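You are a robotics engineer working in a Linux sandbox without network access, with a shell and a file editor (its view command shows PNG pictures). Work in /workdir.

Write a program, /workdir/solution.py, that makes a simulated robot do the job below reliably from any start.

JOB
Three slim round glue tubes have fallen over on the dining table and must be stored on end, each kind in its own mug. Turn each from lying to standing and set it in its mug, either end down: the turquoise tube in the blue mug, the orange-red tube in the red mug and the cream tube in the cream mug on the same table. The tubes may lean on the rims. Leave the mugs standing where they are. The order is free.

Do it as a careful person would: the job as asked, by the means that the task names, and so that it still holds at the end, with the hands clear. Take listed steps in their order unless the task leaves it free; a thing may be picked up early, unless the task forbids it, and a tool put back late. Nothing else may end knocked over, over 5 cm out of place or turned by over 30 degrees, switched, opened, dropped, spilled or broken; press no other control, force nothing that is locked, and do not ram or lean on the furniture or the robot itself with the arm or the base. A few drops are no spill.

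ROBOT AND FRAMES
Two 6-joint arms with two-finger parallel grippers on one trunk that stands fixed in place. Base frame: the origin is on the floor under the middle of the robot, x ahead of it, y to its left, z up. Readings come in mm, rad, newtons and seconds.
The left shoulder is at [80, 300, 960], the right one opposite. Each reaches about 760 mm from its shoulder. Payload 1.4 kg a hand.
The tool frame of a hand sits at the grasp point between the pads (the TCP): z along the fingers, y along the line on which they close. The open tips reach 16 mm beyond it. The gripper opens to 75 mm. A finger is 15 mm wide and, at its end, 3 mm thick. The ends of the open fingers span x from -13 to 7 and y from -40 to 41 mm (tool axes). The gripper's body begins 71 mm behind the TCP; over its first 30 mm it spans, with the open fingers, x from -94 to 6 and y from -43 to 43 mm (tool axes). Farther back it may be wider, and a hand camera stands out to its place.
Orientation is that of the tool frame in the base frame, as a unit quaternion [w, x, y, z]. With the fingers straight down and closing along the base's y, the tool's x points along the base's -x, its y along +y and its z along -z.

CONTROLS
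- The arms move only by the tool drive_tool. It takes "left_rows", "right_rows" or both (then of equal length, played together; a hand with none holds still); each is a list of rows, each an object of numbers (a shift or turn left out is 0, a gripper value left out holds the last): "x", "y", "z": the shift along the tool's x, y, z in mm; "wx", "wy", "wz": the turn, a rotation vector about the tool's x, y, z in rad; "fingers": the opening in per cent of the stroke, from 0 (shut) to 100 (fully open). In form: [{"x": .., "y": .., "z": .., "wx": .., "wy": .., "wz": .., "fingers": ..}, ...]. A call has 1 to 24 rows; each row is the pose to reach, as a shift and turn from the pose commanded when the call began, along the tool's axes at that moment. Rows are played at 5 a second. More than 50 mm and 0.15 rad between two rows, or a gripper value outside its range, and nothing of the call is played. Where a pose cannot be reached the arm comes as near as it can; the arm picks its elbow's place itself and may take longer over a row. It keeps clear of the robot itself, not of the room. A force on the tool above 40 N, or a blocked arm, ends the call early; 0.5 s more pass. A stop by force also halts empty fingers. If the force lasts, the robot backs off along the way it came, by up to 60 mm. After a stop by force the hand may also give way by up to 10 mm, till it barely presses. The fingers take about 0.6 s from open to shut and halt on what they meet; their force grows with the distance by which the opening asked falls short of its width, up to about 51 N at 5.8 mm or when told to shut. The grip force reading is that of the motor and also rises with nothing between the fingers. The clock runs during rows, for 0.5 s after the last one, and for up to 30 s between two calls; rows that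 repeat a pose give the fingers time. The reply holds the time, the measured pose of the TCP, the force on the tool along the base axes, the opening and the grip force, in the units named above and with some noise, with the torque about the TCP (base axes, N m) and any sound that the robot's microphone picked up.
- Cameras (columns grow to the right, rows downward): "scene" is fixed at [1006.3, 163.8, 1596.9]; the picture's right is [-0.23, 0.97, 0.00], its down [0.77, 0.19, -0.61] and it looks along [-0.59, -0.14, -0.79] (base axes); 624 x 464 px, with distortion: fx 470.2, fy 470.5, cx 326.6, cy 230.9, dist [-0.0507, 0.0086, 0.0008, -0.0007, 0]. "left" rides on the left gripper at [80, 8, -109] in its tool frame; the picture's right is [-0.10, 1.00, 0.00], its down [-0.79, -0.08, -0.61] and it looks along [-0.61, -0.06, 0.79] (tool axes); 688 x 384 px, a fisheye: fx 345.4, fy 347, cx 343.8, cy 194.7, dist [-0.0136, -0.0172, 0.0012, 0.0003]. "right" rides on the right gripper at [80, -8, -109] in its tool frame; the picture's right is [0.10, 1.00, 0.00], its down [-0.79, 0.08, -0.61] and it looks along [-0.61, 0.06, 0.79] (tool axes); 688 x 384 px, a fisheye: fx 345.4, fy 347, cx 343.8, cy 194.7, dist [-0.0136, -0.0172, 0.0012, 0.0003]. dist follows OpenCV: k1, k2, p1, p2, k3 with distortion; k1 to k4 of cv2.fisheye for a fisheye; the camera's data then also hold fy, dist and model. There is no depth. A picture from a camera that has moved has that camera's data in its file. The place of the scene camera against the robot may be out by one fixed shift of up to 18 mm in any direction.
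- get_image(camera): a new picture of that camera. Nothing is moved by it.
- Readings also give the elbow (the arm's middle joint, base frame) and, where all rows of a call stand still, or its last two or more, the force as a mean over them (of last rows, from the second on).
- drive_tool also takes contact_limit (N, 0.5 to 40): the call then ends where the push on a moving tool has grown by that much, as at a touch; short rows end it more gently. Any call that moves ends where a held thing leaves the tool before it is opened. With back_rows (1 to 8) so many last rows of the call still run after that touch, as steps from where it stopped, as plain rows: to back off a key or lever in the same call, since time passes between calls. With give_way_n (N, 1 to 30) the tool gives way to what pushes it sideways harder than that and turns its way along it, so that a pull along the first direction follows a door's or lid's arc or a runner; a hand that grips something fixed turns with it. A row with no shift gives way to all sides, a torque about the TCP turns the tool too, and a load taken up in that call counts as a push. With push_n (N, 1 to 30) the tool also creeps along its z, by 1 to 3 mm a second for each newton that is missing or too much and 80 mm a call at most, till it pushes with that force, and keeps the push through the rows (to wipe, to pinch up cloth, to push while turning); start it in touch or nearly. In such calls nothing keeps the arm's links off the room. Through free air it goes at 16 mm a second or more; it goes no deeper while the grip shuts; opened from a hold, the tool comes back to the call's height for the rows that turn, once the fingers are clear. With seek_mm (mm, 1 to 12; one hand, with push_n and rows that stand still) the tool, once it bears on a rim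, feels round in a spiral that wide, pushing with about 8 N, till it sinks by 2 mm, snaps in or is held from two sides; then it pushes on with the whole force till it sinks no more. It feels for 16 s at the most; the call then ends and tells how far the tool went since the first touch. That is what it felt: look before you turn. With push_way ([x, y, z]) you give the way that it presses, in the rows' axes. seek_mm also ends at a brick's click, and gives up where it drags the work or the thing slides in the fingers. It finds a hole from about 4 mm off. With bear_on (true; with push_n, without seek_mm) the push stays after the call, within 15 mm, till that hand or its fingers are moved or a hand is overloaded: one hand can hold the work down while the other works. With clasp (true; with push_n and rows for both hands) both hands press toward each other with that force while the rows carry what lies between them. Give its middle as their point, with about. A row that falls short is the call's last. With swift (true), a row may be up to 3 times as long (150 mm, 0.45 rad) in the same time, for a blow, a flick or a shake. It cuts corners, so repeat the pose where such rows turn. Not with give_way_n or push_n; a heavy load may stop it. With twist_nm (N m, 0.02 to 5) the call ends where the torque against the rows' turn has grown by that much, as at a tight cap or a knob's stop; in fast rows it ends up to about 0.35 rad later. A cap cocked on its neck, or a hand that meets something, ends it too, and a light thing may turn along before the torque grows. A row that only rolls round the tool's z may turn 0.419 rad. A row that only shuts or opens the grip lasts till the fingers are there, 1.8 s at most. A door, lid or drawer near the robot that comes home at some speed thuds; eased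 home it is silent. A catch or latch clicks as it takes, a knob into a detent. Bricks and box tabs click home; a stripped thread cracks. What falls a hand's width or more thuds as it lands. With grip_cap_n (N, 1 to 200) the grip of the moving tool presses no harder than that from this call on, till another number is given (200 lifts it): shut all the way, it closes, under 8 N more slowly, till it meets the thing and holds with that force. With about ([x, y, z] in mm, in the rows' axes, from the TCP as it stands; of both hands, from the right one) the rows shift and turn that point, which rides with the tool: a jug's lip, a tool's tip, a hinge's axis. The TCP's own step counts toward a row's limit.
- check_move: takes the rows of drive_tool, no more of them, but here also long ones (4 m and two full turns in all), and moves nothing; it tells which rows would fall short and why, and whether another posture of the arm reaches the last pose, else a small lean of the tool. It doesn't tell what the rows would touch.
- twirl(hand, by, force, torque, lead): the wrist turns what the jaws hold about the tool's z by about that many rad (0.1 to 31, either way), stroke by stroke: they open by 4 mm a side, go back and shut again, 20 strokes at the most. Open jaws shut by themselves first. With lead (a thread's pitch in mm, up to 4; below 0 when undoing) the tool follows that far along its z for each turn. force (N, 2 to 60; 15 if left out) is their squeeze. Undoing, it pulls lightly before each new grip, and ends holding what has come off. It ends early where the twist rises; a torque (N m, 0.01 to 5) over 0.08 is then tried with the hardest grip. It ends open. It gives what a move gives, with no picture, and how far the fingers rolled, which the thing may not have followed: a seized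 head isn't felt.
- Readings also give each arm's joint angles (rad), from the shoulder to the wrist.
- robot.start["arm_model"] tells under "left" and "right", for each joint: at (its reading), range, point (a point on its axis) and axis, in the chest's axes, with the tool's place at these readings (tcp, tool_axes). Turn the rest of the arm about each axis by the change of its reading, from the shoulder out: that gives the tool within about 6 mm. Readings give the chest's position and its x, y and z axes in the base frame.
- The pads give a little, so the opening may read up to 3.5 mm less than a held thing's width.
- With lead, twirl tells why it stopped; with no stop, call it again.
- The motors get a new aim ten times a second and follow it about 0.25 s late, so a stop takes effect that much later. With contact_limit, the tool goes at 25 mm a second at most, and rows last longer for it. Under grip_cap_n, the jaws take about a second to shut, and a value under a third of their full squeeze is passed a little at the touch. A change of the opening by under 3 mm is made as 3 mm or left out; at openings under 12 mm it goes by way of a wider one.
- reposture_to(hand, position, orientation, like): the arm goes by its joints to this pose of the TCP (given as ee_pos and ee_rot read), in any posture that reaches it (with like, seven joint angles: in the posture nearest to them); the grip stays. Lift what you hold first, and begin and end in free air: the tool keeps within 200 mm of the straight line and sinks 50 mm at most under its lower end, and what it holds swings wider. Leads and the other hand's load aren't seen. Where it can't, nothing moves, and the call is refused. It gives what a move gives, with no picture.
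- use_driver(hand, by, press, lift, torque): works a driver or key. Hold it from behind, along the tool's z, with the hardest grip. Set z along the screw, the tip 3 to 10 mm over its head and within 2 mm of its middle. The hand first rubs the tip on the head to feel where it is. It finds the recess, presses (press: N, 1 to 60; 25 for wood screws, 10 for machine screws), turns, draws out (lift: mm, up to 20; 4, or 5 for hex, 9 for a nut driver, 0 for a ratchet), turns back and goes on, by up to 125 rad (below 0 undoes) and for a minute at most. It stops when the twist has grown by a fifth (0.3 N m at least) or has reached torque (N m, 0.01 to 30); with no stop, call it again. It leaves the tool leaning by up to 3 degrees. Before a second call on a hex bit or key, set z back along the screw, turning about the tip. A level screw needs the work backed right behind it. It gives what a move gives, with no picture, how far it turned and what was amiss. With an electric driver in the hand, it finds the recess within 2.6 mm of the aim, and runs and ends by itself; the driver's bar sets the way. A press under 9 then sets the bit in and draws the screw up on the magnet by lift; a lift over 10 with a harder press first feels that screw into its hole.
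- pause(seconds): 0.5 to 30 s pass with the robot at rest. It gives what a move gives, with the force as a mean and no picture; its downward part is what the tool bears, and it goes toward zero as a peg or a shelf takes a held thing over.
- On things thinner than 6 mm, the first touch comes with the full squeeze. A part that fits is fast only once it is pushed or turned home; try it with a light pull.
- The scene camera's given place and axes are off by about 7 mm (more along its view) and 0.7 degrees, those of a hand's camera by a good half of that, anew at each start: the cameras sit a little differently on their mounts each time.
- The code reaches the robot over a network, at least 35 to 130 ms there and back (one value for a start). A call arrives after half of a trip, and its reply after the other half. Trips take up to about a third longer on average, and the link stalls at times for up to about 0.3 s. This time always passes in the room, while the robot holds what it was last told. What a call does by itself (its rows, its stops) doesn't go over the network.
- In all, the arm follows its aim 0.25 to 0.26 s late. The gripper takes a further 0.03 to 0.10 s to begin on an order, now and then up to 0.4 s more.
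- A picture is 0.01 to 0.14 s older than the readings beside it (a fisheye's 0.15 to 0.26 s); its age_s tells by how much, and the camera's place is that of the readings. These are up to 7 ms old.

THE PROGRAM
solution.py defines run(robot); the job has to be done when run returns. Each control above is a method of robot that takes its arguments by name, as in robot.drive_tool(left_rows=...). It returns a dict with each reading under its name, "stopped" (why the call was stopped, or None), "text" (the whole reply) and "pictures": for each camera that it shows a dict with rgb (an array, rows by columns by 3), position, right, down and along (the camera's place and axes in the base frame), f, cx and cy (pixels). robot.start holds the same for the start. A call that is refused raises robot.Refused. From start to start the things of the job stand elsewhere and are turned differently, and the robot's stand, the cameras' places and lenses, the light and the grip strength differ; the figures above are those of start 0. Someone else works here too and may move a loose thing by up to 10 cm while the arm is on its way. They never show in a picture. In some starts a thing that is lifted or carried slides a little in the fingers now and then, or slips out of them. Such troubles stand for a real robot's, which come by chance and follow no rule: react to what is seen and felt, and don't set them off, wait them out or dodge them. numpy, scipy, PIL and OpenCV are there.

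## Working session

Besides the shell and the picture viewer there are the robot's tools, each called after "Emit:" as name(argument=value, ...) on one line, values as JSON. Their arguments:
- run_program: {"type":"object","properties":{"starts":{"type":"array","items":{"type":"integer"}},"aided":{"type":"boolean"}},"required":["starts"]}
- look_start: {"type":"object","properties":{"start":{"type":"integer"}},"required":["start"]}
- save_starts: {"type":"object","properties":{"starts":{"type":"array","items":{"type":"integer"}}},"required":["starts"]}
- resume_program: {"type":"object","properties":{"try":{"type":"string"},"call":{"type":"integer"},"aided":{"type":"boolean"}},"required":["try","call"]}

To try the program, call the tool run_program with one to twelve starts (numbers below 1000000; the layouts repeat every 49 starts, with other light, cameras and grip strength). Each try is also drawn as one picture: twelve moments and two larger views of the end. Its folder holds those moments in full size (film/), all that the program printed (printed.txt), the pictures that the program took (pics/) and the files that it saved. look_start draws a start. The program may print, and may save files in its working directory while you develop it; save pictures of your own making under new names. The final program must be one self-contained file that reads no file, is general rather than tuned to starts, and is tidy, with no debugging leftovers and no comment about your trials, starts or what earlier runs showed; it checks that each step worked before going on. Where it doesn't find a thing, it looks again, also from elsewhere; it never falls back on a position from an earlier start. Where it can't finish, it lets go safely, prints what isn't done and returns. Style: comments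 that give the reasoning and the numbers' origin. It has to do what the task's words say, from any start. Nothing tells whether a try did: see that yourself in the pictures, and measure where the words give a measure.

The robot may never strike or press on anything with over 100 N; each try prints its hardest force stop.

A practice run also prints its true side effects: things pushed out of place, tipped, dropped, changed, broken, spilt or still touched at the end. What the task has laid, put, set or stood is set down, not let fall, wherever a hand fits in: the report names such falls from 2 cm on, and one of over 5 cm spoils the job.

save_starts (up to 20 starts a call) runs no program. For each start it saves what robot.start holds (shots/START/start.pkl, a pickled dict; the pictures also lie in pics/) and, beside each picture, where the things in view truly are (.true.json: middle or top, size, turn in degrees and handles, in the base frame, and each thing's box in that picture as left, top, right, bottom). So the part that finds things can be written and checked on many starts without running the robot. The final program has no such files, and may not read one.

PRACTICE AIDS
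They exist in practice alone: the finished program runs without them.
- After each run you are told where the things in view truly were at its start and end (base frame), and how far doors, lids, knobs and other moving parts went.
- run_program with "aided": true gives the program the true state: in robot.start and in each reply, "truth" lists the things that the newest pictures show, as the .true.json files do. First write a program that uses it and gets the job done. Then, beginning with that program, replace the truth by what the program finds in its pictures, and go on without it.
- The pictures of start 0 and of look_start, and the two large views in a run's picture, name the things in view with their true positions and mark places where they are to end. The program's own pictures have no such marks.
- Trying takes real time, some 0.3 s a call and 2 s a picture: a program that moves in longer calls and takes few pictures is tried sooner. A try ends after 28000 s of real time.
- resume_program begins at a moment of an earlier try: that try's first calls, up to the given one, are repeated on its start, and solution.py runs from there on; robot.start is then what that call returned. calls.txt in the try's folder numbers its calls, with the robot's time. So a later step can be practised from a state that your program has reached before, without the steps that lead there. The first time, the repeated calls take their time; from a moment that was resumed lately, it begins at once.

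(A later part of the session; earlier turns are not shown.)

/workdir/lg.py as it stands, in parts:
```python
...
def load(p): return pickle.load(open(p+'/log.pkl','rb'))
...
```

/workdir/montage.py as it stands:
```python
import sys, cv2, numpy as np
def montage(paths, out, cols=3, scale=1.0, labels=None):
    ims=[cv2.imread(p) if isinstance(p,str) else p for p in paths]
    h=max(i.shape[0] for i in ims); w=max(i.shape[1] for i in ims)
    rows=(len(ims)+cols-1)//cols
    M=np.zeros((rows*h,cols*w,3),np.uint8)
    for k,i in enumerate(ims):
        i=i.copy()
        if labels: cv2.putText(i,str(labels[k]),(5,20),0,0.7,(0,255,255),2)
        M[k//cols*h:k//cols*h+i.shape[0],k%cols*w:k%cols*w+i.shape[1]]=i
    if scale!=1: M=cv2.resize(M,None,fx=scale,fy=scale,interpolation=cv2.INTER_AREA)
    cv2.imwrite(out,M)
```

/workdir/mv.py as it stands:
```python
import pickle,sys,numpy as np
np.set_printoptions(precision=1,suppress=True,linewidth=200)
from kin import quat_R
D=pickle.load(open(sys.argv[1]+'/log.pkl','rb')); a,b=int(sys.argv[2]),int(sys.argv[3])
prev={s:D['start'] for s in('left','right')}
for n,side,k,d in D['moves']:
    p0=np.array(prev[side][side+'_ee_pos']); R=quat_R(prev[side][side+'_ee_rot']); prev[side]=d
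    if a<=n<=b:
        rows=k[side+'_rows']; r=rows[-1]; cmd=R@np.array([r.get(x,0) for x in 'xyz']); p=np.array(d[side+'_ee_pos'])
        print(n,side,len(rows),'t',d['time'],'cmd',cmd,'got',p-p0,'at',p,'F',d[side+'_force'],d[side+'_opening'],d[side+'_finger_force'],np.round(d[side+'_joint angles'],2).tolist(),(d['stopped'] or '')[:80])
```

Emit:
run_program(starts=[1,2,4,5,6,9,11,17], aided=true)

```text
start 1: the program ran to its end; ended at 245 s after 220 calls; force stops 0; side effects: none; picture: runs/009_start1/film.png
truly, at the start (base frame, mm): glue tube middle [325.0, -70.0, 774.0], turned -90.0 degrees; mug middle [550.0, 39.0, 807.0], turned -85.0 degrees; glue tube middle [295.0, 50.0, 774.0], turned -90.0 degrees; mug middle [487.0, 191.0, 807.0], turned -12.0 degrees; glue tube middle [475.0, -150.0, 774.0], turned -90.0 degrees; mug middle [723.0, -2.0, 807.0], turned -87.0 degrees; mobile phone middle [460.0, 420.0, 765.0], turned -140.0 degrees
truly, at the end (base frame, mm): glue tube middle [551.0, 57.0, 841.0], turned -8.0 degrees; mug middle [550.0, 39.0, 807.0], turned -85.0 degrees; glue tube middle [476.0, 200.0, 841.0], turned -66.0 degrees; mug middle [487.0, 191.0, 807.0], turned -12.0 degrees; glue tube middle [722.0, 18.0, 841.0], turned 178.0 degrees; mug middle [723.0, -2.0, 807.0], turned -87.0 degrees; mobile phone middle [460.0, 420.0, 765.0], turned -140.0 degrees
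truly, parts that move: remote control channel button slides from 0 (shut) to 3 (open) mm: -0 at the start, -0 to -0 on the way, -0 at the end; remote control power button slides from 0 (shut) to 3 (open) mm: -0 at the start, -0 to -0 on the way, -0 at the end
take #6 t7 right cream tube a=0 [ 475.  -150.    -3.1]
Trouble: things have moved about the cream tube.
take #21 t28 right cream tube a=0 [ 449.  -225.     3.3]
  touch [-1.1  0.1  3.3] off [-1.8  2.6  5. ] skew [-2.1  1.4 -0.2]
stand #36 t44 
  held err [  6.8 -11.2 -17.5] tilt 2.0 0.0 to mug [  7.  -10.5] 96.0
  held err [ 0.2  0.7 -1.9] tilt 2.0 0.0 to mug [0.  0.5] 114.0
Trouble: something is in the way of the right hand.
lay #50 t58 [ 449.  -225.     3.3]
  touch [  0.1  -0.6 -13.3] off [  5.2  -8.  -14.4] skew [-2.1  1.4 -0.2]
take #69 t85 right cream tube a=5 [ 443.  -221.     3.3]
  touch [ 0.5 -0.   3.9] off [0.9 2.6 5.9] skew [-2.1  1.3 -0.2]
stand #85 t102 
  held err [  1.6 -11.5 -16.1] tilt 0.0 0.0 to mug [  2.  -11.5] 99.0
  held err [-0.5  0.2 -1.5] tilt 1.0 0.0 to mug [-1.   1.5] 113.0
  touch [ 0.4 -0.3 -1.3] off [  2.   -8.7 -11.6] skew [-2.1  1.3 -0.2]
  held err [-0.8  1.6 -1.7] tilt 1.0 1.0 to mug [0.  1.5] -3.0
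take #119 t140 right turquoise tube a=15 [325.  -70.   -3.1]
  touch [0.1 0.2 5.9] off [ 2.5 -0.7  7.9] skew [-0.6  1.3  0.5]
stand #135 t159 
  held err [ -1.9 -11.7 -21.2] tilt 3.0 0.0 to mug [ -2.3 -11.4] 93.0
  held err [0.8 1.1 0.2] tilt 3.0 1.0 to mug [1.7 1.6] 116.0
  touch [ 0.7  0.8 -3.6] off [  1.4 -11.3 -13.1] skew [-0.6  1.3  0.5]
  held err [-0.5 -0.7  0.4] tilt 3.0 1.0 to mug [0.7 0.6] -3.0
take #171 t195 left orange-red tube a=5 [295.   50.   -3.1]
  touch [-1.   0.8 -3.6] off [ 7.5 11.5 -4. ] skew [ 1.   1.6 -4.8]
stand #186 t212 
  held err [ 2.1 -6.5  4.7] tilt 4.0 0.0 to mug [ 3.1 -6.1] 121.0
  held err [-0.7 -0.5 -0.5] tilt 4.0 1.0 to mug [-1.9  0.9] 112.0
  touch [ 2.2 -1.4 -4.6] off [8.9 4.5 0.2] skew [ 1.   1.6 -4.8]
  held err [2.2 2.9 2.6] tilt 4.0 1.0 to mug [5.1 0.9] -2.0
end #220 t245 cpu 27

start 2: the program ran to its end; ended at 368 s after 270 calls; force stops 0; side effects: none; picture: runs/009_start2/film.png
truly, at the start (base frame, mm): glue tube middle [375.0, -170.0, 774.0], turned -90.0 degrees; mug middle [637.0, -92.0, 807.0], turned 148.0 degrees; glue tube middle [345.0, -50.0, 774.0], turned -90.0 degrees; mug middle [585.0, 106.0, 807.0], turned -68.0 degrees; glue tube middle [525.0, -250.0, 774.0], turned -90.0 degrees; mug middle [794.0, -139.0, 807.0], turned -102.0 degrees; mobile phone middle [510.0, 320.0, 765.0], turned -140.0 degrees
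truly, at the end (base frame, mm): glue tube middle [375.0, -170.0, 774.0], turned -90.0 degrees; mug middle [637.0, -92.0, 807.0], turned 148.0 degrees; glue tube middle [345.0, -50.0, 774.0], turned -90.0 degrees; mug middle [585.0, 106.0, 807.0], turned -68.0 degrees; glue tube middle [804.0, -117.0, 841.0], turned 80.0 degrees; mug middle [794.0, -139.0, 807.0], turned -102.0 degrees; remote control middle [985.0, -40.0, 779.0], turned -114.0 degrees; notebook middle [980.0, -28.0, 765.0], turned -108.0 degrees; remote control channel button middle [1022.0, -56.0, 792.0], slid to -0.0 (shut 0.0, open 3.0); remote control power button middle [1065.0, -76.0, 792.0], slid to -0.0 (shut 0.0, open 3.0); folded glasses middle [1180.0, -50.0, 781.0], turned -60.0 degrees; orange middle [1098.0, 139.0, 806.0], turned -93.0 degrees; orange middle [1049.0, 189.0, 808.0], turned -91.0 degrees; orange middle [1091.0, 179.0, 871.0], turned -91.0 degrees; serving tray middle [1050.0, 180.0, 775.0], turned -90.0 degrees
truly, parts that move: remote control power button slides from 0 (shut) to 3 (open) mm: -0 at the start, -0 to -0 on the way, -0 at the end; remote control channel button slides from 0 (shut) to 3 (open) mm: -0 at the start, -0 to -0 on the way, -0 at the end
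row 1 steps farther than a row can; nothing moved.
lay #81 t113 [ 485.  -280.     2.4]
  touch [-1.4 -0.9 -0.2] off [-12.3   0.1  -3.1] skew [ 0.4  1.6 -4.3]
take #100 t145 right cream tube a=5 [ 491.  -270.     2.4]
  touch [-1.1 -0.5 -6.7] off [-5.1 -1.4 -6.1] skew [ 0.9  1.1 -5.1]
stand #119 t168 
Trouble: a move of the right hand was refused: row 1 steps farther than a row can; nothing moved.
lay #121 t172 [ 491.  -270.     2.4]
Trouble: the right hand did not get where it was sent.
lay #122 t173 [ 491.  -270.     2.4]
Trouble: the right hand did not get where it was sent.
lay #123 t175 [ 491.  -270.     2.4]
Trouble: the right hand did not get where it was sent.
lay #124 t177 [ 491.  -270.     2.4]
  touch [ 0.4 -0.2  0.8] off [-5.1 -1.4 -6.1] skew [ 0.9  1.1 -5.1]
take #146 t209 right cream tube a=5 [ 492.  -268.     2.4]
  touch [ 1.2 -0.6 -2.5] off [-5.6 -0.7 -7.1] skew [ 0.8  1.  -5.2]
stand #163 t230 
Trouble: a move of the right hand was refused: row 1 steps farther than a row can; nothing moved.
lay #165 t234 [ 492.  -268.     2.4]
Trouble: the right hand did not get where it was sent.
lay #166 t236 [ 492.  -268.     2.4]
  stop 167 stopped in row 3 (right hand): the arm was blocked; the commanded pose is now the measured one 27.2 25.9
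Trouble: the right hand was stopped: stopped in row 3 (right hand): the arm was blocked; the commanded pose is now the measured one.
lay #167 t238 [ 492.  -268.     2.4]
  touch [-1.7 -0.8 -1.4] off [-5.6 -0.7 -7.1] skew [ 0.8  1.  -5.2]
take #187 t270 right cream tube a=5 [ 490.  -264.     2.4]
  touch [ 2.7 -0.  -6.7] off [-5.6  0.  -6.4] skew [ 0.7  0.7 -5.3]
  stop 205 stopped in row 4 (right hand): the held thing left the tool; the commanded pose is now the measured one 7.3 0.0
Trouble: the tube has left the right hand.
take #220 t316 right cream tube a=5 [ 486.  -259.     2.4]
  touch [ 0.9  0.6 -7.2] off [-2.6 -1.4 -6.2] skew [ 1.3  2.2 -5. ]
stand #238 t338 
  held err [18.4  3.3 -9.5] tilt 8.0 6.0 to mug [12.9  1.9] 108.0
  held err [-1.1  6.3  0.7] tilt 8.0 6.0 to mug [-8.1  1.9] 122.0
  held err [-0.1 -0.5  0.1] tilt 8.0 8.0 to mug [-5.1 -3.1] 116.0
  touch [ 0.3  1.7 -3.3] off [ 14.6   7.7 -14.9] skew [ 1.3  2.2 -5. ]
  held err [ 0.2 -2.6 -0.3] tilt 7.0 11.0 to mug [-2.1 -4.1] -2.0
Not done: the turquoise tube was not seen to stand in the blue mug.
Not done: the orange-red tube was not seen to stand in the red mug.
Not done: the cream tube was not seen to stand in the cream mug.
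end #270 t368 cpu 27

start 4: the program ran to its end; ended at 227 s after 197 calls; force stops 0; side effects: none; picture: runs/009_start4/film.png
truly, at the start (base frame, mm): glue tube middle [275.0, -70.0, 774.0], turned -90.0 degrees; mug middle [545.0, 73.0, 807.0], turned 11.0 degrees; glue tube middle [245.0, 50.0, 774.0], turned -90.0 degrees; mug middle [391.0, 237.0, 807.0], turned -61.0 degrees; glue tube middle [425.0, -150.0, 774.0], turned -90.0 degrees; mug middle [709.0, -94.0, 807.0], turned 176.0 degrees; mobile phone middle [410.0, 420.0, 765.0], turned -140.0 degrees
truly, at the end (base frame, mm): glue tube middle [532.0, 68.0, 841.0], turned -114.0 degrees; mug middle [545.0, 73.0, 807.0], turned 11.0 degrees; glue tube middle [390.0, 255.0, 841.0], turned -145.0 degrees; mug middle [391.0, 237.0, 807.0], turned -61.0 degrees; glue tube middle [731.0, -98.0, 841.0], turned -99.0 degrees; mug middle [709.0, -94.0, 807.0], turned 176.0 degrees; mobile phone middle [410.0, 420.0, 765.0], turned -140.0 degrees
truly, parts that move: remote control channel button slides from 0 (shut) to 3 (open) mm: -0 at the start, -0 to -0 on the way, -0 at the end; remote control power button slides from 0 (shut) to 3 (open) mm: -0 at the start, -0 to -0 on the way, -0 at the end
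take #7 t12 right cream tube a=5 [ 425.  -150.    -3.1]
Trouble: things have moved about the cream tube.
take #24 t34 right cream tube a=10 [ 373.  -156.    -3.1]
  touch [ 0.6  0.6 -5. ] off [ 2.   3.3 -5.3] skew [-0.7 -0.2  0.9]
  stop 40 stopped in row 5 (right hand): the held thing left the tool; the commanded pose is now the measured one 0.0 4.6
Trouble: the tube has left the right hand.
take #49 t68 right cream tube a=10 [ 376.  -159.    -3.1]
  touch [ 3.9  1.  -4.1] off [ 2.   4.  -5.6] skew [-0.8 -0.4  1. ]
stand #66 t87 
  held err [ 0.3 -1.7  2.6] tilt 1.0 1.0 to mug [ 0.5 -2.6] 112.0
  touch [ 1.   0.6 -3.5] off [ 2.3  2.2 -2.9] skew [-0.8 -0.4  1. ]
  held err [ 0.9 -3.3  0.5] tilt 0.0 1.0 to mug [ 2.5 -2.6] -3.0
take #96 t122 left turquoise tube a=5 [275.  -70.   -3.1]
  touch [-0.4 -0.3  2.6] off [ 0.7 -8.9  2. ] skew [ 4.5 -1.1  0.9]
stand #114 t142 
  held err [-12.    9.9  17.7] tilt 3.0 0.0 to mug [-10.9  11.7] 129.0
  held err [ 0.7  1.7 -0.5] tilt 3.0 0.0 to mug [2.1 1.7] 117.0
  touch [ 0.9  0.3 -2.8] off [-10.6   2.7  19.1] skew [ 4.5 -1.1  0.9]
  held err [-0.9 -1.2  0.7] tilt 4.0 1.0 to mug [ 1.1 -0.3] -2.0
take #149 t178 left orange-red tube a=10 [245.   50.   -3.1]
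  touch [ 1.9 -2.1  1.4] off [ 2.4 -9.2  0.3] skew [ 4.6 -1.6  1.1]
stand #166 t197 
  held err [-10.5  14.2  14.7] tilt 3.0 1.0 to mug [-9.5 13.9] 130.0
  held err [-0.1  1.4  1.4] tilt 4.0 0.0 to mug [0.5 0.9] 116.0
  touch [ 0.6 -0.1 -2.4] off [-8.2  6.4 16.4] skew [ 4.6 -1.6  1.1]
  held err [ 1.2 -0.8  0.3] tilt 5.0 1.0 to mug [ 2.5 -1.1] -2.0
end #197 t227 cpu 24

start 5: the program ran to its end; ended at 222 s after 189 calls; force stops 0; side effects: none; picture: runs/009_start5/film.png
truly, at the start (base frame, mm): glue tube middle [325.0, -170.0, 774.0], turned -90.0 degrees; mug middle [578.0, -90.0, 807.0], turned 81.0 degrees; glue tube middle [295.0, -50.0, 774.0], turned -90.0 degrees; mug middle [451.0, 136.0, 807.0], turned 27.0 degrees; glue tube middle [475.0, -250.0, 774.0], turned -90.0 degrees; mug middle [746.0, -239.0, 807.0], turned 175.0 degrees; mobile phone middle [460.0, 320.0, 765.0], turned -140.0 degrees
truly, at the end (base frame, mm): glue tube middle [578.0, -108.0, 841.0], turned -78.0 degrees; mug middle [578.0, -90.0, 807.0], turned 81.0 degrees; glue tube middle [437.0, 128.0, 841.0], turned -130.0 degrees; mug middle [451.0, 136.0, 807.0], turned 27.0 degrees; glue tube middle [768.0, -240.0, 841.0], turned -61.0 degrees; mug middle [746.0, -239.0, 807.0], turned 175.0 degrees; mobile phone middle [460.0, 320.0, 765.0], turned -140.0 degrees
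truly, parts that move: remote control channel button slides from 0 (shut) to 3 (open) mm: -0 at the start, -0 to -0 on the way, -0 at the end; remote control power button slides from 0 (shut) to 3 (open) mm: -0 at the start, -0 to -0 on the way, -0 at the end
take #6 t7 right cream tube a=0 [ 475.  -250.    -3.1]
  touch [-0.7  0.3  0.5] off [-6.4  3.1  1.9] skew [-1.8 -4.1 -5. ]
lay #21 t29 [ 470.  -250.     2.2]
  touch [ 0.6 -0.4  0.1] off [-6.4  3.1  1.9] skew [-1.8 -4.1 -5. ]
take #40 t55 right cream tube a=10 [ 473.  -245.     2.2]
  touch [ 3.1 -0.2  0.1] off [-5.1  7.6  0.4] skew [-3.3 -1.7 -5.8]
stand #59 t78 
  held err [ -2.2 -14.    1.7] tilt 2.0 0.0 to mug [ -0.4 -13.3] 118.0
  held err [-0.9 -1.5  0.3] tilt 2.0 0.0 to mug [-0.4 -0.3] 114.0
  touch [ 0.7  0.1 -3.5] off [-8.1 -7.9  2.4] skew [-3.3 -1.7 -5.8]
  held err [0.  1.6 0.5] tilt 1.0 0.0 to mug [0.6 1.7] -3.0
take #94 t117 right turquoise tube a=15 [ 325.  -170.    -3.1]
  touch [0.5 0.3 3.1] off [-3.4  3.5  0.2] skew [-2.3 -3.9 -5.4]
stand #110 t136 
  held err [-7.1 -6.4  9. ] tilt 1.0 0.0 to mug [-7.9 -7.7] 122.0
  held err [ 0.4 -1.5 -0.4] tilt 0.0 0.0 to mug [1.1 0.3] 114.0
  touch [ 1.4  0.8 -4.5] off [-10.1  -4.3   8.9] skew [-2.3 -3.9 -5.4]
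  held err [0.9 0.2 1.4] tilt 1.0 1.0 to mug [3.4 1.2] -3.0
take #145 t173 left orange-red tube a=5 [295.  -50.   -3.1]
  touch [ 0.9 -1.2 -5.5] off [ 0.5 -2.4 -8.2] skew [-1.3 -2.4 -1.1]
stand #163 t193 
  held err [-2.7 -1.4 12.3] tilt 2.0 1.0 to mug [-1.6 -2.1] 126.0
  touch [ 1.7 -0.5 -4.9] off [-2.2 -3.8  4.1] skew [-1.3 -2.4 -1.1]
  held err [0.8 1.5 2. ] tilt 1.0 1.0 to mug [3.4 0.9] -3.0
end #189 t221 cpu 22

start 6: the program ran to its end; ended at 308 s after 236 calls; force stops 0; side effects: glue stick is still touched; picture: runs/009_start6/film.png
truly, at the start (base frame, mm): glue tube middle [325.0, -120.0, 774.0], turned -90.0 degrees; mug middle [560.0, -1.0, 807.0], turned 27.0 degrees; glue tube middle [295.0, 0.0, 774.0], turned -90.0 degrees; mug middle [434.0, 195.0, 807.0], turned 95.0 degrees; glue tube middle [475.0, -200.0, 774.0], turned -90.0 degrees; mug middle [725.0, -223.0, 807.0], turned -118.0 degrees; mobile phone middle [460.0, 370.0, 765.0], turned -140.0 degrees
truly, at the end (base frame, mm): glue tube middle [325.0, -120.0, 774.0], turned -90.0 degrees; mug middle [560.0, -1.0, 807.0], turned 27.0 degrees; glue tube middle [295.0, 0.0, 774.0], turned -90.0 degrees; mug middle [434.0, 195.0, 807.0], turned 95.0 degrees; glue tube middle [558.0, -236.0, 932.0], turned -156.0 degrees; mug middle [725.0, -223.0, 807.0], turned -118.0 degrees
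-200.    -3.1]
  touch [ 0.2 -0.1 -6.6] off [ 2.3 -3.4 -4.6] skew [-2.5  2.2  3.4]
lay #22 t29 [ 470.  -190.     2.3]
  touch [ 1.3 -0.  -0.8] off [ 2.3 -3.4 -4.6] skew [-2.5  2.2  3.4]
take #41 t56 right cream tube a=10 [ 473.  -193.     5.4]
Trouble: things have moved about the cream tube.
take #61 t83 right cream tube a=15 [ 531.  -206.    -0.8]
  touch [ 0.   0.5 -5.3] off [ -0.6 -15.1 -13.2] skew [-1.  -4.   2.5]
stand #79 t104 
Trouble: a move of the right hand was refused: row 1 steps farther than a row can; nothing moved.
lay #81 t106 [ 531.  -206.    -0.8]
Trouble: the right hand did not get where it was sent.
lay #82 t107 [ 531.  -206.    -0.8]
Trouble: the right hand did not get where it was sent.
lay #83 t108 [ 531.  -206.    -0.8]
Trouble: the right hand did not get where it was sent.
lay #84 t109 [ 531.  -206.    -0.8]
Trouble: the right hand did not get where it was sent.
lay #85 t109 [ 531.  -206.    -0.8]
  touch [ 0.6 -0.4  0.3] off [ -0.6 -15.1 -13.2] skew [-1.  -4.   2.5]
take #106 t140 right cream tube a=15 [ 534.  -205.    -0.8]
  touch [ 0.5  0.7 -5.4] off [ -0.9 -15.4 -13. ] skew [-1.1 -3.7  2.6]
stand #123 t160 
Trouble: a move of the right hand was refused: row 1 steps farther than a row can; nothing moved.
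lay #125 t163 [ 534.  -205.    -0.8]
Trouble: the right hand did not get where it was sent.
lay #126 t164 [ 534.  -205.    -0.8]
  touch [ 0.5 -0.1 -0.2] off [ -0.9 -15.4 -13. ] skew [-1.1 -3.7  2.6]
take #147 t195 right cream tube a=15 [ 526.  -213.     5.5]
  touch [-0.5 -1.  -3.7] off [ -0.6 -15.2 -12.4] skew [-1.  -3.9  2.6]
stand #163 t214 
Trouble: a move of the right hand was refused: row 1 steps farther than a row can; nothing moved.
lay #165 t216 [ 526.  -213.     5.5]
  touch [1.1 0.1 0.7] off [ -0.6 -15.2 -12.4] skew [-1.  -3.9  2.6]
take #183 t238 right cream tube a=-10 [ 528.  -212.     2.3]
  touch [-0.4 -0.8 -4.1] off [ 6.  -5.  -4.9] skew [0.  3.3 3.1]
lay #199 t261 [ 510.  -210.     2.3]
  touch [-0.3 -0.8 -0.2] off [ 6.  -5.  -4.9] skew [0.  3.3 3.1]
take #217 t286 right cream tube a=10 [ 506.  -212.     5.4]
  touch [-0.3  0.1 -5.5] off [ -2.5 -14.6 -12.1] skew [-1.  -3.4  3. ]
stand #234 t306 
Trouble: a move of the right hand was refused: row 1 steps farther than a row can; nothing moved.
Not done: the turquoise tube was not seen to stand in the blue mug.
Not done: the orange-red tube was not seen to stand in the red mug.
Not done: the cream tube was not seen to stand in the cream mug.
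end #236 t308 cpu 28

start 9: the program ran to its end; ended at 338 s after 265 calls; force stops 0; side effects: none; picture: runs/009_start9/film.png
truly, at the start (base frame, mm): glue tube middle [375.0, -120.0, 774.0], turned -90.0 degrees; mug middle [649.0, 0.0, 807.0], turned 0.0 degrees; glue tube middle [345.0, 0.0, 774.0], turned -90.0 degrees; mug middle [552.0, 172.0, 807.0], turned 117.0 degrees; glue tube middle [525.0, -200.0, 774.0], turned -90.0 degrees; mug middle [767.0, -219.0, 807.0], turned -126.0 degrees; mobile phone middle [510.0, 370.0, 765.0], turned -140.0 degrees
truly, at the end (base frame, mm): glue tube middle [381.0, -117.0, 774.0], turned -89.0 degrees; mug middle [649.0, 0.0, 807.0], turned 0.0 degrees; glue tube middle [345.0, 0.0, 774.0], turned -90.0 degrees; mug middle [552.0, 172.0, 807.0], turned 117.0 degrees; glue tube middle [789.0, -208.0, 841.0], turned 56.0 degrees; mug middle [767.0, -219.0, 807.0], turned -126.0 degrees; mobile phone middle [510.0, 370.0, 765.0], turned -140.0 degrees
truly, parts that move: remote control channel button slides from 0 (shut) to 3 (open) mm: -0 at the start, -0 to -0 on the way, -0 at the end; remote control power button slides from 0 (shut) to 3 (open) mm: -0 at the start, -0 to -0 on the way, -0 at the end
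take #6 t7 right cream tube a=-10 [ 525.  -200.    -3.1]
  touch [0.2 0.4 5.5] off [ 0.8 -4.9  6.8] skew [-2.  -0.5  0.3]
lay #22 t30 [ 530.  -190.     2.3]
  touch [1.3 0.6 0.7] off [ 0.8 -4.9  6.8] skew [-2.  -0.5  0.3]
take #41 t57 right cream tube a=10 [ 530.  -188.     5.5]
Trouble: things have moved about the cream tube.
take #59 t78 right cream tube a=-20 [ 582.  -216.     2.4]
  touch [-0.4  0.2  8.2] off [-4.3 -5.1  8.6] skew [-1.1  1.   0.6]
lay #77 t103 [ 550.  -210.     2.3]
  touch [ 0.7 -0.4  3.7] off [-4.3 -5.1  8.6] skew [-1.1  1.   0.6]
take #96 t129 right cream tube a=10 [ 553.  -207.     5.5]
  touch [ 0.2 -0.1  4.6] off [-6.9  3.8  3.8] skew [ 1.2 -1.3  0.3]
stand #113 t150 
  held err [ 3.1 -7.9  4.8] tilt 6.0 0.0 to mug [ 4.5 -8.8] 117.0
  held err [ 0.7 -2.4 -1.7] tilt 6.0 0.0 to mug [ 0.5 -0.8] 117.0
Trouble: something is in the way of the right hand.
lay #129 t166 [ 553.  -207.     5.5]
  touch [1.  0.2 2.9] off [-3.1 -6.5  6.9] skew [ 1.2 -1.3  0.3]
take #154 t204 right cream tube a=15 [ 557.  -201.     5.5]
  touch [-0.1  0.1  4.1] off [-6.4  2.7  2.8] skew [ 1.3 -1.7  0.3]
stand #171 t224 
  held err [ 0.5 -5.   4.6] tilt 8.0 5.0 to mug [-3.5 -5.8] 121.0
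  touch [ 1.2  1.2 -3.7] off [-5.9 -2.3  7.4] skew [ 1.3 -1.7  0.3]
  held err [ 0.8 -5.5  0.7] tilt 8.0 5.0 to mug [-0.5 -4.8] -2.0
take #202 t262 right turquoise tube a=10 [ 375.  -120.    -3.1]
  touch [-0.1  0.8  4.1] off [ 5.1 -2.9  4.1] skew [-2.2 -0.7  0.5]
stand #218 t280 
  held err [-9.8 -3.1  1.5] tilt 4.0 5.0 to mug [-8.5 -2. ] 115.0
  held err [-0.2  1.3  0.6] tilt 4.0 9.0 to mug [-0.5  1. ] 114.0
Trouble: the blue mug can't be reached with this grip.
lay #231 t292 [ 375.  -120.    -3.1]
  touch [-0.9 -0.2  1.9] off [-4.8 -4.6  6.2] skew [-2.2 -0.7  0.5]
Trouble: the right hand did not get where it was sent.
Trouble: the right hand did not get where it was sent.
Trouble: the right hand did not get where it was sent.
Trouble: the right hand did not get where it was sent.
Trouble: the right hand did not get where it was sent.
Trouble: the right hand did not get where it was sent.
Not done: the turquoise tube was not seen to stand in the blue mug.
Not done: the orange-red tube was not seen to stand in the red mug.
end #265 t338 cpu 35

start 11: the program ran to its end; ended at 206 s after 179 calls; force stops 0; side effects: none; picture: runs/009_start11/film.png
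truly, at the start (base frame, mm): glue tube middle [325.0, -70.0, 774.0], turned -90.0 degrees; mug middle [577.0, 36.0, 807.0], turned -145.0 degrees; glue tube middle [295.0, 50.0, 774.0], turned -90.0 degrees; mug middle [456.0, 211.0, 807.0], turned 39.0 degrees; glue tube middle [475.0, -150.0, 774.0], turned -90.0 degrees; mug middle [709.0, -156.0, 807.0], turned -118.0 degrees; mobile phone middle [460.0, 420.0, 765.0], turned -140.0 degrees
truly, at the end (base frame, mm): glue tube middle [595.0, 47.0, 841.0], turned -52.0 degrees; mug middle [577.0, 36.0, 807.0], turned -145.0 degrees; glue tube middle [448.0, 200.0, 841.0], turned -127.0 degrees; mug middle [456.0, 211.0, 807.0], turned 39.0 degrees; glue tube middle [717.0, -136.0, 841.0], turned -48.0 degrees; mug middle [709.0, -156.0, 807.0], turned -118.0 degrees; mobile phone middle [460.0, 420.0, 765.0], turned -140.0 degrees
truly, parts that move: remote control channel button slides from 0 (shut) to 3 (open) mm: -0 at the start, -0 to -0 on the way, -0 at the end; remote control power button slides from 0 (shut) to 3 (open) mm: -0 at the start, -0 to -0 on the way, -0 at the end
take #6 t6 right cream tube a=0 [ 475.  -150.    -3.1]
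  touch [ 1.3 -0.  -0.3] off [1.9 1.3 0.8] skew [1.6 0.5 0.1]
lay #21 t27 [ 470.  -150.     2.3]
  touch [-0.4  0.9  0.9] off [1.9 1.3 0.8] skew [1.6 0.5 0.1]
take #40 t53 right cream tube a=10 [ 469.  -154.     2.3]
  touch [-0.7 -0.6  0.5] off [2.9 1.3 0.8] skew [ 1.7 -0.6  0.3]
stand #57 t73 
  held err [-3.7 -0.7 -9.3] tilt 3.0 0.0 to mug [-4.2 -0.2] 105.0
  touch [ 0.8  0.  -1.2] off [-0.8  0.6 -8.4] skew [ 1.7 -0.6  0.3]
  held err [ 0.7  0.6 -0.8] tilt 2.0 0.0 to mug [1.8 0.8] -2.0
take #87 t107 right turquoise tube a=15 [325.  -70.   -3.1]
  touch [-0.2  0.2  0.6] off [ 5.1 -2.4 -0.5] skew [1.8 0.2 0.4]
stand #102 t124 
  held err [-3.9  1.  -7.6] tilt 2.0 1.0 to mug [-4.   0.8] 102.0
  touch [ 0.7  2.  -2.6] off [ 1.3 -1.5 -8.1] skew [1.8 0.2 0.4]
  held err [ 1.2 -1.1  0.7] tilt 0.0 1.0 to mug [3.  0.8] -3.0
take #131 t158 left orange-red tube a=15 [295.   50.   -3.1]
  touch [-0.7  0.4 -6. ] off [ 3.2  3.1 -6.1] skew [-0.5  0.3 -0. ]
stand #147 t176 
  held err [ 1.6 -5.1  2.9] tilt 0.0 0.0 to mug [ 1.2 -6.7] 118.0
  held err [-0.5 -1.5  0.3] tilt 0.0 0.0 to mug [ 0.2 -0.7] 115.0
  touch [ 4.  -0.9 -3.2] off [ 4.3 -3.6 -3. ] skew [-0.5  0.3 -0. ]
  held err [1.4 2.  0.2] tilt 0.0 1.0 to mug [6.2 1.3] -3.0
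end #179 t206 cpu 22

start 17: the program ran to its end; ended at 350 s after 277 calls; force stops 0; side effects: none; picture: runs/009_start17/film.png
truly, at the start (base frame, mm): glue tube middle [275.0, -170.0, 774.0], turned -90.0 degrees; mug middle [535.0, -48.0, 807.0], turned -117.0 degrees; glue tube middle [245.0, -50.0, 774.0], turned -90.0 degrees; mug middle [434.0, 126.0, 807.0], turned -100.0 degrees; glue tube middle [425.0, -250.0, 774.0], turned -90.0 degrees; mug middle [701.0, -240.0, 807.0], turned 24.0 degrees; mobile phone middle [410.0, 320.0, 765.0], turned -140.0 degrees
truly, at the end (base frame, mm): glue tube middle [545.0, -29.0, 841.0], turned -50.0 degrees; mug middle [535.0, -48.0, 807.0], turned -117.0 degrees; glue tube middle [308.0, -108.0, 774.0], turned 128.0 degrees; mug middle [434.0, 126.0, 807.0], turned -100.0 degrees; glue tube middle [684.0, -250.0, 841.0], turned -58.0 degrees; mug middle [701.0, -240.0, 807.0], turned 24.0 degrees; mobile phone middle [410.0, 320.0, 765.0], turned -140.0 degrees
truly, parts that move: remote control channel button slides from 0 (shut) to 3 (open) mm: -0 at the start, -0 to -0 on the way, -0 at the end; remote control power button slides from 0 (shut) to 3 (open) mm: -0 at the start, -0 to -0 on the way, -0 at the end
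take #8 t15 right cream tube a=10 [ 425.  -250.    -3.1]
  touch [ 0.4 -0.3  1.1] off [-0.8  5.2  2.7] skew [-0.1  1.   0.1]
stand #24 t34 
  held err [  0.9  -6.1 -14. ] tilt 1.0 0.0 to mug [ 1.8 -7.1] 101.0
  held err [ 0.5 -0.6 -2.1] tilt 1.0 0.0 to mug [ 0.8 -0.1] 114.0
Trouble: something is in the way of the right hand.
lay #39 t49 [ 425.  -250.    -3.1]
  touch [  3.5   0.6 -14.6] off [  0.7  -1.6 -13.4] skew [-0.1  1.   0.1]
take #61 t83 right cream tube a=10 [ 426.  -251.     3.1]
  touch [ 1.6 -0.7  0.6] off [-0.3  3.3  2.6] skew [-0.2  1.1  0.3]
stand #77 t102 
  held err [  1.   -3.4 -14.3] tilt 1.0 0.0 to mug [ 1.8 -2.1] 102.0
  touch [ 1.3 -0.4 -3.3] off [  0.6  -0.1 -11.7] skew [-0.2  1.1  0.3]
  held err [ 0.3 -1.7  0.8] tilt 1.0 0.0 to mug [ 1.8 -2.1] -3.0
take #105 t136 right turquoise tube a=15 [ 275.  -170.    -3.1]
  touch [ 0.4 -0.3  1.8] off [0.6 2.3 3.2] skew [0.5 1.  0. ]
stand #120 t154 
  held err [  0.3  -6.6 -15.5] tilt 1.0 0.0 to mug [ 1.1 -5.4] 100.0
  touch [ 1.5 -0.1 -4.5] off [  0.9  -4.2 -12.3] skew [0.5 1.  0. ]
  held err [ 0.2 -0.6  0.9] tilt 0.0 1.0 to mug [2.1 0.6] -3.0
take #148 t188 left orange-red tube a=15 [245.  -50.   -3.1]
Trouble: things have moved about the orange-red tube.
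take #166 t210 right orange-red tube a=0 [316.  -99.    3.1]
  touch [-0.2 -0.4 -0.4] off [-1.2  0.7  0.2] skew [ 1.   1.3 -0.1]
stand #181 t228 
  held err [  7.5  -6.2 -16.1] tilt 2.0 1.0 to mug [ 7.6 -5.2] 99.0
  held err [-2.   1.7  0.1] tilt 2.0 2.0 to mug [-1.4  0.8] 116.0
Trouble: something is in the way of the right hand.
lay #195 t242 [316.  -99.    3.1]
  touch [ -0.4  -0.6 -15.7] off [  4.2  -3.8 -15.7] skew [ 1.   1.3 -0.1]
take #215 t268 right orange-red tube a=0 [ 308.  -101.     3.1]
Trouble: things have moved about the orange-red tube.
take #230 t283 left orange-red tube a=0 [ 308.  -101.     3.1]
  touch [ 0.1 -0.9 -3.3] off [10.1  7.4 -8.9] skew [-3.5 -0.8  2.2]
lay #247 t310 [ 310.  -110.     3.8]
  touch [ 0.4 -2.6  2.4] off [10.1  7.4 -8.9] skew [-3.5 -0.8  2.2]
Trouble: the right hand did not get where it was sent.
Trouble: the right hand did not get where it was sent.
Trouble: the right hand did not get where it was sent.
Trouble: the right hand did not get where it was sent.
Not done: the orange-red tube was not seen to stand in the red mug.
end #277 t349 cpu 47
```

```bash
cd /workdir && sed -i "s/,'F',d\[side+'_force'\],d\[side+'_opening'\],d\[side+'_finger_force'\],np.round(d\[side+'_joint angles'\],2).tolist()/,'F',np.round(d[side+'_force']).astype(int),np.round(np.array(d[side+'_joint angles'])[[0,1,3,4,5,6]],2).tolist()/; s/'t',d\['time'\],//" mv.py && python mv.py runs/009_start6 77 86; echo; python mv.py runs/009_start9 240 250; echo; python mv.py runs/009_start17 258 275;  echo; python mv.py runs/009_start17 26 40; python - <<'E'
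import pickle
D=pickle.load(open('/workdir/runs/009_start6/log.pkl','rb'))
for n,side,k,d in D['moves']:
    if n in(80,82): print(d['text'][:700])
E
```

```text
77 right 1 cmd [ 0.4 -0.2 -5. ] got [-0.1 -0.2 -0.4] at [ 500.9 -158.2  784.7] F [0 0 4] [0.51, 0.8, 1.6, 0.63, 1.89, -1.87] 
78 right 6 cmd [0. 0. 0.] got [ 0.4 -1.   0.1] at [ 501.3 -159.2  784.8] F [0 0 5] [0.51, 0.81, 1.61, 0.63, 1.9, -1.87] 
79 right 5 cmd [  0.    0.  119.8] got [-5.5 -2.9 97. ] at [ 495.8 -162.1  881.8] F [-1 -1 -4] [0.51, 0.64, 1.46, 0.97, 1.89, -1.87] 
80 right 10 cmd [ 92.1 -32.3  95.5] got [ 57.6 -16.8  55.5] at [ 553.4 -178.9  937.3] F [ 1  1 -2] [0.41, 0.61, 1.32, 0.84, 1.84, -1.58] 
82 right 5 cmd [-39.5  26.7  -6.7] got [0.1 0.  0.1] at [ 553.5 -178.9  937.4] F [ 0  1 -2] [0.41, 0.61, 1.32, 0.84, 1.84, -1.58] 
83 right 5 cmd [-39.5  26.7  -6.7] got [0.  0.  0.1] at [ 553.5 -178.9  937.5] F [ 0  0 -1] [0.41, 0.61, 1.32, 0.84, 1.84, -1.58] 
84 right 5 cmd [-39.5  26.7  -6.7] got [0.1 0.  0.1] at [ 553.6 -178.9  937.6] F [ 0  0 -2] [0.41, 0.61, 1.32, 0.84, 1.84, -1.58] 
85 right 5 cmd [-40.   26.5  -7.2] got [0.  1.1 0.7] at [ 553.6 -177.8  938.3] F [-1 -1 -2] [0.42, 0.61, 1.32, 0.85, 1.85, -1.58] 
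86 right 5 cmd [-39.7  26.4  -7.4] got [-36.4  27.2  -3. ] at [ 517.2 -150.6  935.3] F [4 2 0] [0.51, 0.5, 1.52, 0.81, 1.89, -1.86] 

240 right 1 cmd [ 0.8  0.2 -4.8] got [ 0.4  0.4 -0.2] at [ 425.3 -115.2  777.6] F [-4 -1  5] [0.41, 1.11, 1.0, 1.24, 1.53, 0.4] 
241 right 6 cmd [0. 0. 0.] got [ 0.6 -1.1  1.5] at [ 425.9 -116.3  779.1] F [-1  0  1] [0.41, 1.1, 1.0, 1.24, 1.53, 0.39] 
242 right 4 cmd [ 0.  -0.4 84.5] got [-0.1 -1.1 59.6] at [ 425.8 -117.4  838.7] F [-6 -3 -2] [0.41, 1.06, 0.86, 1.45, 1.53, 0.39] 
243 right 2 cmd [10.4  4.3 46.4] got [10.6  4.  46.3] at [ 436.4 -113.4  885. ] F [12  4  1] [0.41, 0.93, 0.87, 1.44, 1.53, 0.39] 
244 left 10 cmd [-154.   161.   -59.7] got [-153.6  162.1  -60.3] at [ 338.9  277.1 1007.5] F [3 0 3] [-0.02, -0.18, 1.89, 1.06, 1.24, -0.71] 
245 right 11 cmd [ -86.8 -153.4  106.1] got [ -85.  -155.   111.7] at [ 351.4 -268.4  996.7] F [4 1 4] [0.07, -0.12, 1.88, 1.02, 1.34, -0.65] 
250 right 8 cmd [119.9  46.2  69.3] got [117.2  43.9  70.7] at [ 468.6 -224.5 1067.4] F [-9 -1 -6] [0.14, 0.31, 1.15, 1.24, 1.27, -0.82] 

258 left 10 cmd [ 59.  214.5  86.1] got [ 59.4 213.4  89.8] at [356.4  97.4 990.2] F [ 6 -3  2] [0.46, 0.32, 1.42, 1.23, 1.38, 0.44] 
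259 left 9 cmd [-26.7 174.1  18.7] got [-26.  175.7  20. ] at [ 330.4  273.1 1010.2] F [3 0 2] [-0.02, -0.13, 1.83, 1.17, 1.2, -0.73] 
264 right 12 cmd [-72.7 146.   59.3] got [-73.5 147.8  54.9] at [ 268.7 -125.  1053. ] F [ 2  0 -2] [0.7, -0.28, 1.82, 1.08, 1.56, -0.01] 
265 right 8 cmd [ 55.  -93.6 -25.2] got [ 54.4 -93.8 -16.7] at [ 323.1 -218.8 1036.3] F [0 1 2] [0.24, -0.24, 1.84, 1.08, 1.35, -0.46] 
266 right 3 cmd [ 20.7 -30.7 -18.2] got [ 18.  -31.2 -23.8] at [ 341.1 -250.  1012.5] F [-4  1 -1] [0.11, -0.15, 1.84, 1.08, 1.3, -0.62] 
271 right 11 cmd [-72.8 131.5  50.2] got [-69.9 130.5  48.2] at [ 271.2 -119.5 1060.7] F [ 1 -1 -3] [0.71, -0.25, 1.76, 1.1, 1.56, -0.02] 
272 right 8 cmd [ 54.7 -96.4 -29.1] got [ 53.3 -96.7 -23. ] at [ 324.5 -216.2 1037.7] F [0 2 4] [0.24, -0.22, 1.82, 1.1, 1.35, -0.46] 
273 right 3 cmd [ 20.1 -32.2 -18.7] got [ 19.5 -32.3 -18.7] at [ 344.  -248.5 1019. ] F [0 1 2] [0.11, -0.15, 1.83, 1.08, 1.31, -0.61] 

26 right 11 cmd [ 116.7   -8.1 -112.6] got [118.9  -6.9 -97.2] at [ 682.3 -253.3 1016.5] F [0 0 2] [0.07, 0.55, 1.64, -0.48, 1.55, 0.0] 
27 right 1 cmd [ -2.3   0.1 -15.5] got [ -1.1  -0.7 -15.1] at [ 681.2 -254.  1001.4] F [ 1 -1  2] [0.07, 0.56, 1.66, -0.5, 1.57, -0.0] 
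32 right 1 cmd [-1.7  7.2 14. ] got [-3.3  3.3 -6.6] at [ 677.9 -250.7  994.8] F [-2  0 -3] [0.08, 0.56, 1.66, -0.46, 1.57, -0.0] 
33 right 1 cmd [ 1.3  3.8 20.1] got [ 1.3  5.  18.3] at [ 679.2 -245.7 1013.1] F [ 0 -1 -2] [0.09, 0.54, 1.64, -0.45, 1.58, -0.01] 
34 right 1 cmd [-0.1 -1.8  2. ] got [ 0.1 -1.3  2.7] at [ 679.3 -247.  1015.8] F [-1  0 -3] [0.09, 0.54, 1.64, -0.45, 1.58, -0.0] 
39 right 2 cmd [ -0.3  -0.1 -34.7] got [ 0.3 -0.1 -9.3] at [ 679.6 -247.1 1006.5] F [0 1 2] [0.09, 0.56, 1.69, -0.55, 1.58, -0.0] 
40 right 10 cmd [-99.   -2.7  60.6] got [-99.7  -5.2  52. ] at [ 579.9 -252.3 1058.5] F [-8  0 -6] [0.08, 0.45, 1.12, 0.78, 1.56, 0.07] 
time: 106.2
left_ee_pos: [609.7, 7.5, 1103.9]
left_ee_rot: [0.317, 0.865, 0.294, 0.254]
left_force: [-3.1, 1.1, -1.1]
left_wrist_torque: [-0.02, 0.09, 0.02]
left_opening: 75.0
left_finger_force: 0.0
left_joint angles: [0.552, 0.756, 0.0, 0.642, 0.906, 1.56, -1.93]
left_elbow: [231.1, 194.1, 1151.9]
right_ee_pos: [553.4, -178.9, 937.3]
right_ee_rot: [-0.074, 0.804, -0.55, 0.211]
right_force: [0.8, 0.8, -2.2]
right_wrist_torque: [-0.09, -0.01, 0.01]
right_opening: 27.2
right_finger_force: 29.8
right_joint angles: [0.414, 0.611, 0.0, 1.325, 0.845, 1.845, -1.578]
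right_elbow: [217.1, -231.0, 1176.2]
right hand out of reach, approached as far as the arm can: row 7 (row 7: the arm would meet the o
time: 107.0
left_ee_pos: [609.7, 7.5, 1103.9]
left_ee_rot: [0.317, 0.865, 0.294, 0.254]
left_force: [-3.0, 1.7, -0.8]
left_wrist_torque: [-0.06, 0.03, -0.04]
left_opening: 75.0
left_finger_force: 0.0
left_joint angles: [0.552, 0.756, 0.0, 0.642, 0.906, 1.56, -1.93]
left_elbow: [231.1, 194.1, 1151.9]
right_ee_pos: [553.5, -178.9, 937.4]
right_ee_rot: [-0.075, 0.804, -0.55, 0.211]
right_force: [0.4, 0.9, -1.8]
right_wrist_torque: [-0.04, 0.04, 0.02]
right_opening: 27.2
right_finger_force: 30.0
right_joint angles: [0.414, 0.611, 0.0, 1.325, 0.845, 1.845, -1.578]
right_elbow: [217.1, -231.0, 1176.2]
right hand out of reach, approached as far as the arm can: row 1 (row 1: the arm would meet the o
```

```bash
cd /workdir && python - <<'E'
import pickle
for s,ns in((6,(80,)),(17,(264,265,39,32)),(9,(250,251))):
    D=pickle.load(open(f'/workdir/runs/009_start{s}/log.pkl','rb'))
    for n,side,k,d in D['moves']:
        if n in ns:
            t=d['text']; print(s,n,t[t.index('right_elbow'):][35:500],'| left',d['left_ee_pos'],d['left_elbow']); print({a:round(b,2) for a,b in k[side+'_rows'][-1].items()})
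import glob,collections,re
C=collections.Counter()
for f in glob.glob('/workdir/runs/00[89]*/log.pkl'):
    for n,side,k,d in pickle.load(open(f,'rb'))['moves']:
        t=d['text']; t=t[t.index('right_elbow'):].split('\n')[1:]
        for x in t: C[re.sub(r'[-\d.]+','#',x)[:260]]+=1
for x,c in C.most_common(20): print(c,x)
E
```

```text
6 80 ]
right hand out of reach, approached as far as the arm can: row 7 (row 7: the arm would meet the other arm; short by 13.0 mm and 0.087 rad)
right joints allow a turn about the tool's z of: [0.0, -0.349]
chest position: [-0.1, 0.1, 959.9]
chest axes: [[1.0, 0.0, 0.0], [0.0, 1.0, 0.0], [0.0, 0.0, 1.0]] | left [609.7, 7.5, 1103.9] [231.1, 194.1, 1151.9]
{'x': 114.91, 'y': -38.35, 'z': -62.98, 'wx': 0.43, 'wy': 0.01, 'wz': 0.79}
17 32 ]
right joints allow a turn about the tool's z of: [1.92, -1.92]
chest position: [0.0, -0.0, 960.0]
chest axes: [[1.0, 0.0, 0.0], [0.0, 1.0, 0.0], [0.0, 0.0, 1.0]] | left [559.6, -85.1, 1081.1] [201.0, 166.9, 1159.0]
{'x': -13.67, 'y': 7.28, 'z': -3.24, 'wx': -0.0, 'wy': 0.0, 'wz': -0.0}
17 39 ]
right joints allow a turn about the tool's z of: [1.92, -1.92]
chest position: [0.0, -0.0, 960.0]
chest axes: [[1.0, 0.0, 0.0], [0.0, 1.0, 0.0], [0.0, 0.0, 1.0]] | left [559.6, -85.2, 1081.1] [201.0, 166.9, 1159.0]
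{'x': 34.29, 'y': 0.19, 'z': 5.13, 'wx': -0.0, 'wy': 0.0, 'wz': 0.0}
17 264 
right joints allow a turn about the tool's z of: [2.094, -2.094]
chest position: [0.0, -0.0, 960.0]
chest axes: [[1.0, 0.0, 0.0], [0.0, 1.0, 0.0], [0.0, 0.0, 1.0]] | left [330.3, 273.1, 1010.1] [46.1, 300.0, 1221.8]
{'x': -65.39, 'y': 157.89, 'z': -30.23, 'wx': 0.03, 'wy': -0.07, 'wz': 0.02}
17 265 
right joints allow a turn about the tool's z of: [2.793, -1.571]
chest position: [0.0, -0.0, 960.0]
chest axes: [[1.0, 0.0, 0.0], [0.0, 1.0, 0.0], [0.0, 0.0, 1.0]] | left [330.2, 273.1, 1010.1] [46.1, 300.0, 1221.8]
{'x': 29.47, 'y': -106.78, 'z': 11.99, 'wx': -0.01, 'wy': 0.05, 'wz': -0.04}
9 250 ]
right joints allow a turn about the tool's z of: [2.967, -1.222]
chest position: [0.2, -0.0, 960.1]
chest axes: [[1.0, 0.0, 0.0], [0.0, 1.0, 0.0], [0.0, 0.0, 1.0]] | left [338.0, 277.3, 1006.7] [32.0, 299.1, 1220.0]
{'x': -136.52, 'y': -50.38, 'z': -11.67, 'wx': -0.03, 'wy': -0.11, 'wz': -0.26}
9 251 
right joints allow a turn about the tool's z of: [2.967, -1.396]
chest position: [0.2, -0.0, 960.1]
chest axes: [[1.0, 0.0, 0.0], [0.0, 1.0, 0.0], [0.0, 0.0, 1.0]] | left [338.0, 277.3, 1006.6] [32.0, 299.1, 1220.0]
{'x': 103.35, 'y': 69.55, 'z': 3.57, 'wx': -0.02, 'wy': 0.1, 'wz': 0.23}
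1347 chest position: [#, #, #]
1347 chest axes: [[#, #, #], [#, #, #], [#, #, #]]
1027 right joints allow a turn about the tool's z of: [#, #]
320 left joints allow a turn about the tool's z of: [#, #]
68 stops so far: #
9 right hand out of reach, approached as far as the arm can: row # (row #: the arm would meet the other arm; short by # mm and # rad)
2 stopped in row # (right hand): the held thing left the tool; the commanded pose is now the measured one
1 right hand out of reach, approached as far as the arm can: row # (row #: the arm is stretched; short by # mm and # rad)
1 right hand out of reach, approached as far as the arm can: row # (row #: joint # at its end (# is at the shoulder); short by # mm and # rad)
1 stopped in row # (right hand): the arm was blocked; the commanded pose is now the measured one
```

```bash
cd /workdir && ls runs/009_start6/pics | grep scene | head -20 | tr '\n' ' '; python - <<'E'
from montage import montage
import glob
f=sorted(glob.glob('/workdir/runs/009_start6/pics/*scene.png'))
montage([x for x in f if int(x.split('/')[-1][:3]) in range(64,100)][:2]+['/workdir/runs/009_start6/film/'+sorted(__import__('os').listdir('/workdir/runs/009_start6/film'))[-1]],'/workdir/v/a.png',3,0.8)
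E
```

```text
000_scene.json 000_scene.png 007_scene.json 007_scene.png 012_scene.json 012_scene.png 016_scene.json 016_scene.png 046_scene.json 046_scene.png 055_scene.json 055_scene.png 059_scene.json 059_scene.png 070_scene.json 070_scene.png 079_scene.json 079_scene.png 083_scene.json 083_scene.png 
```

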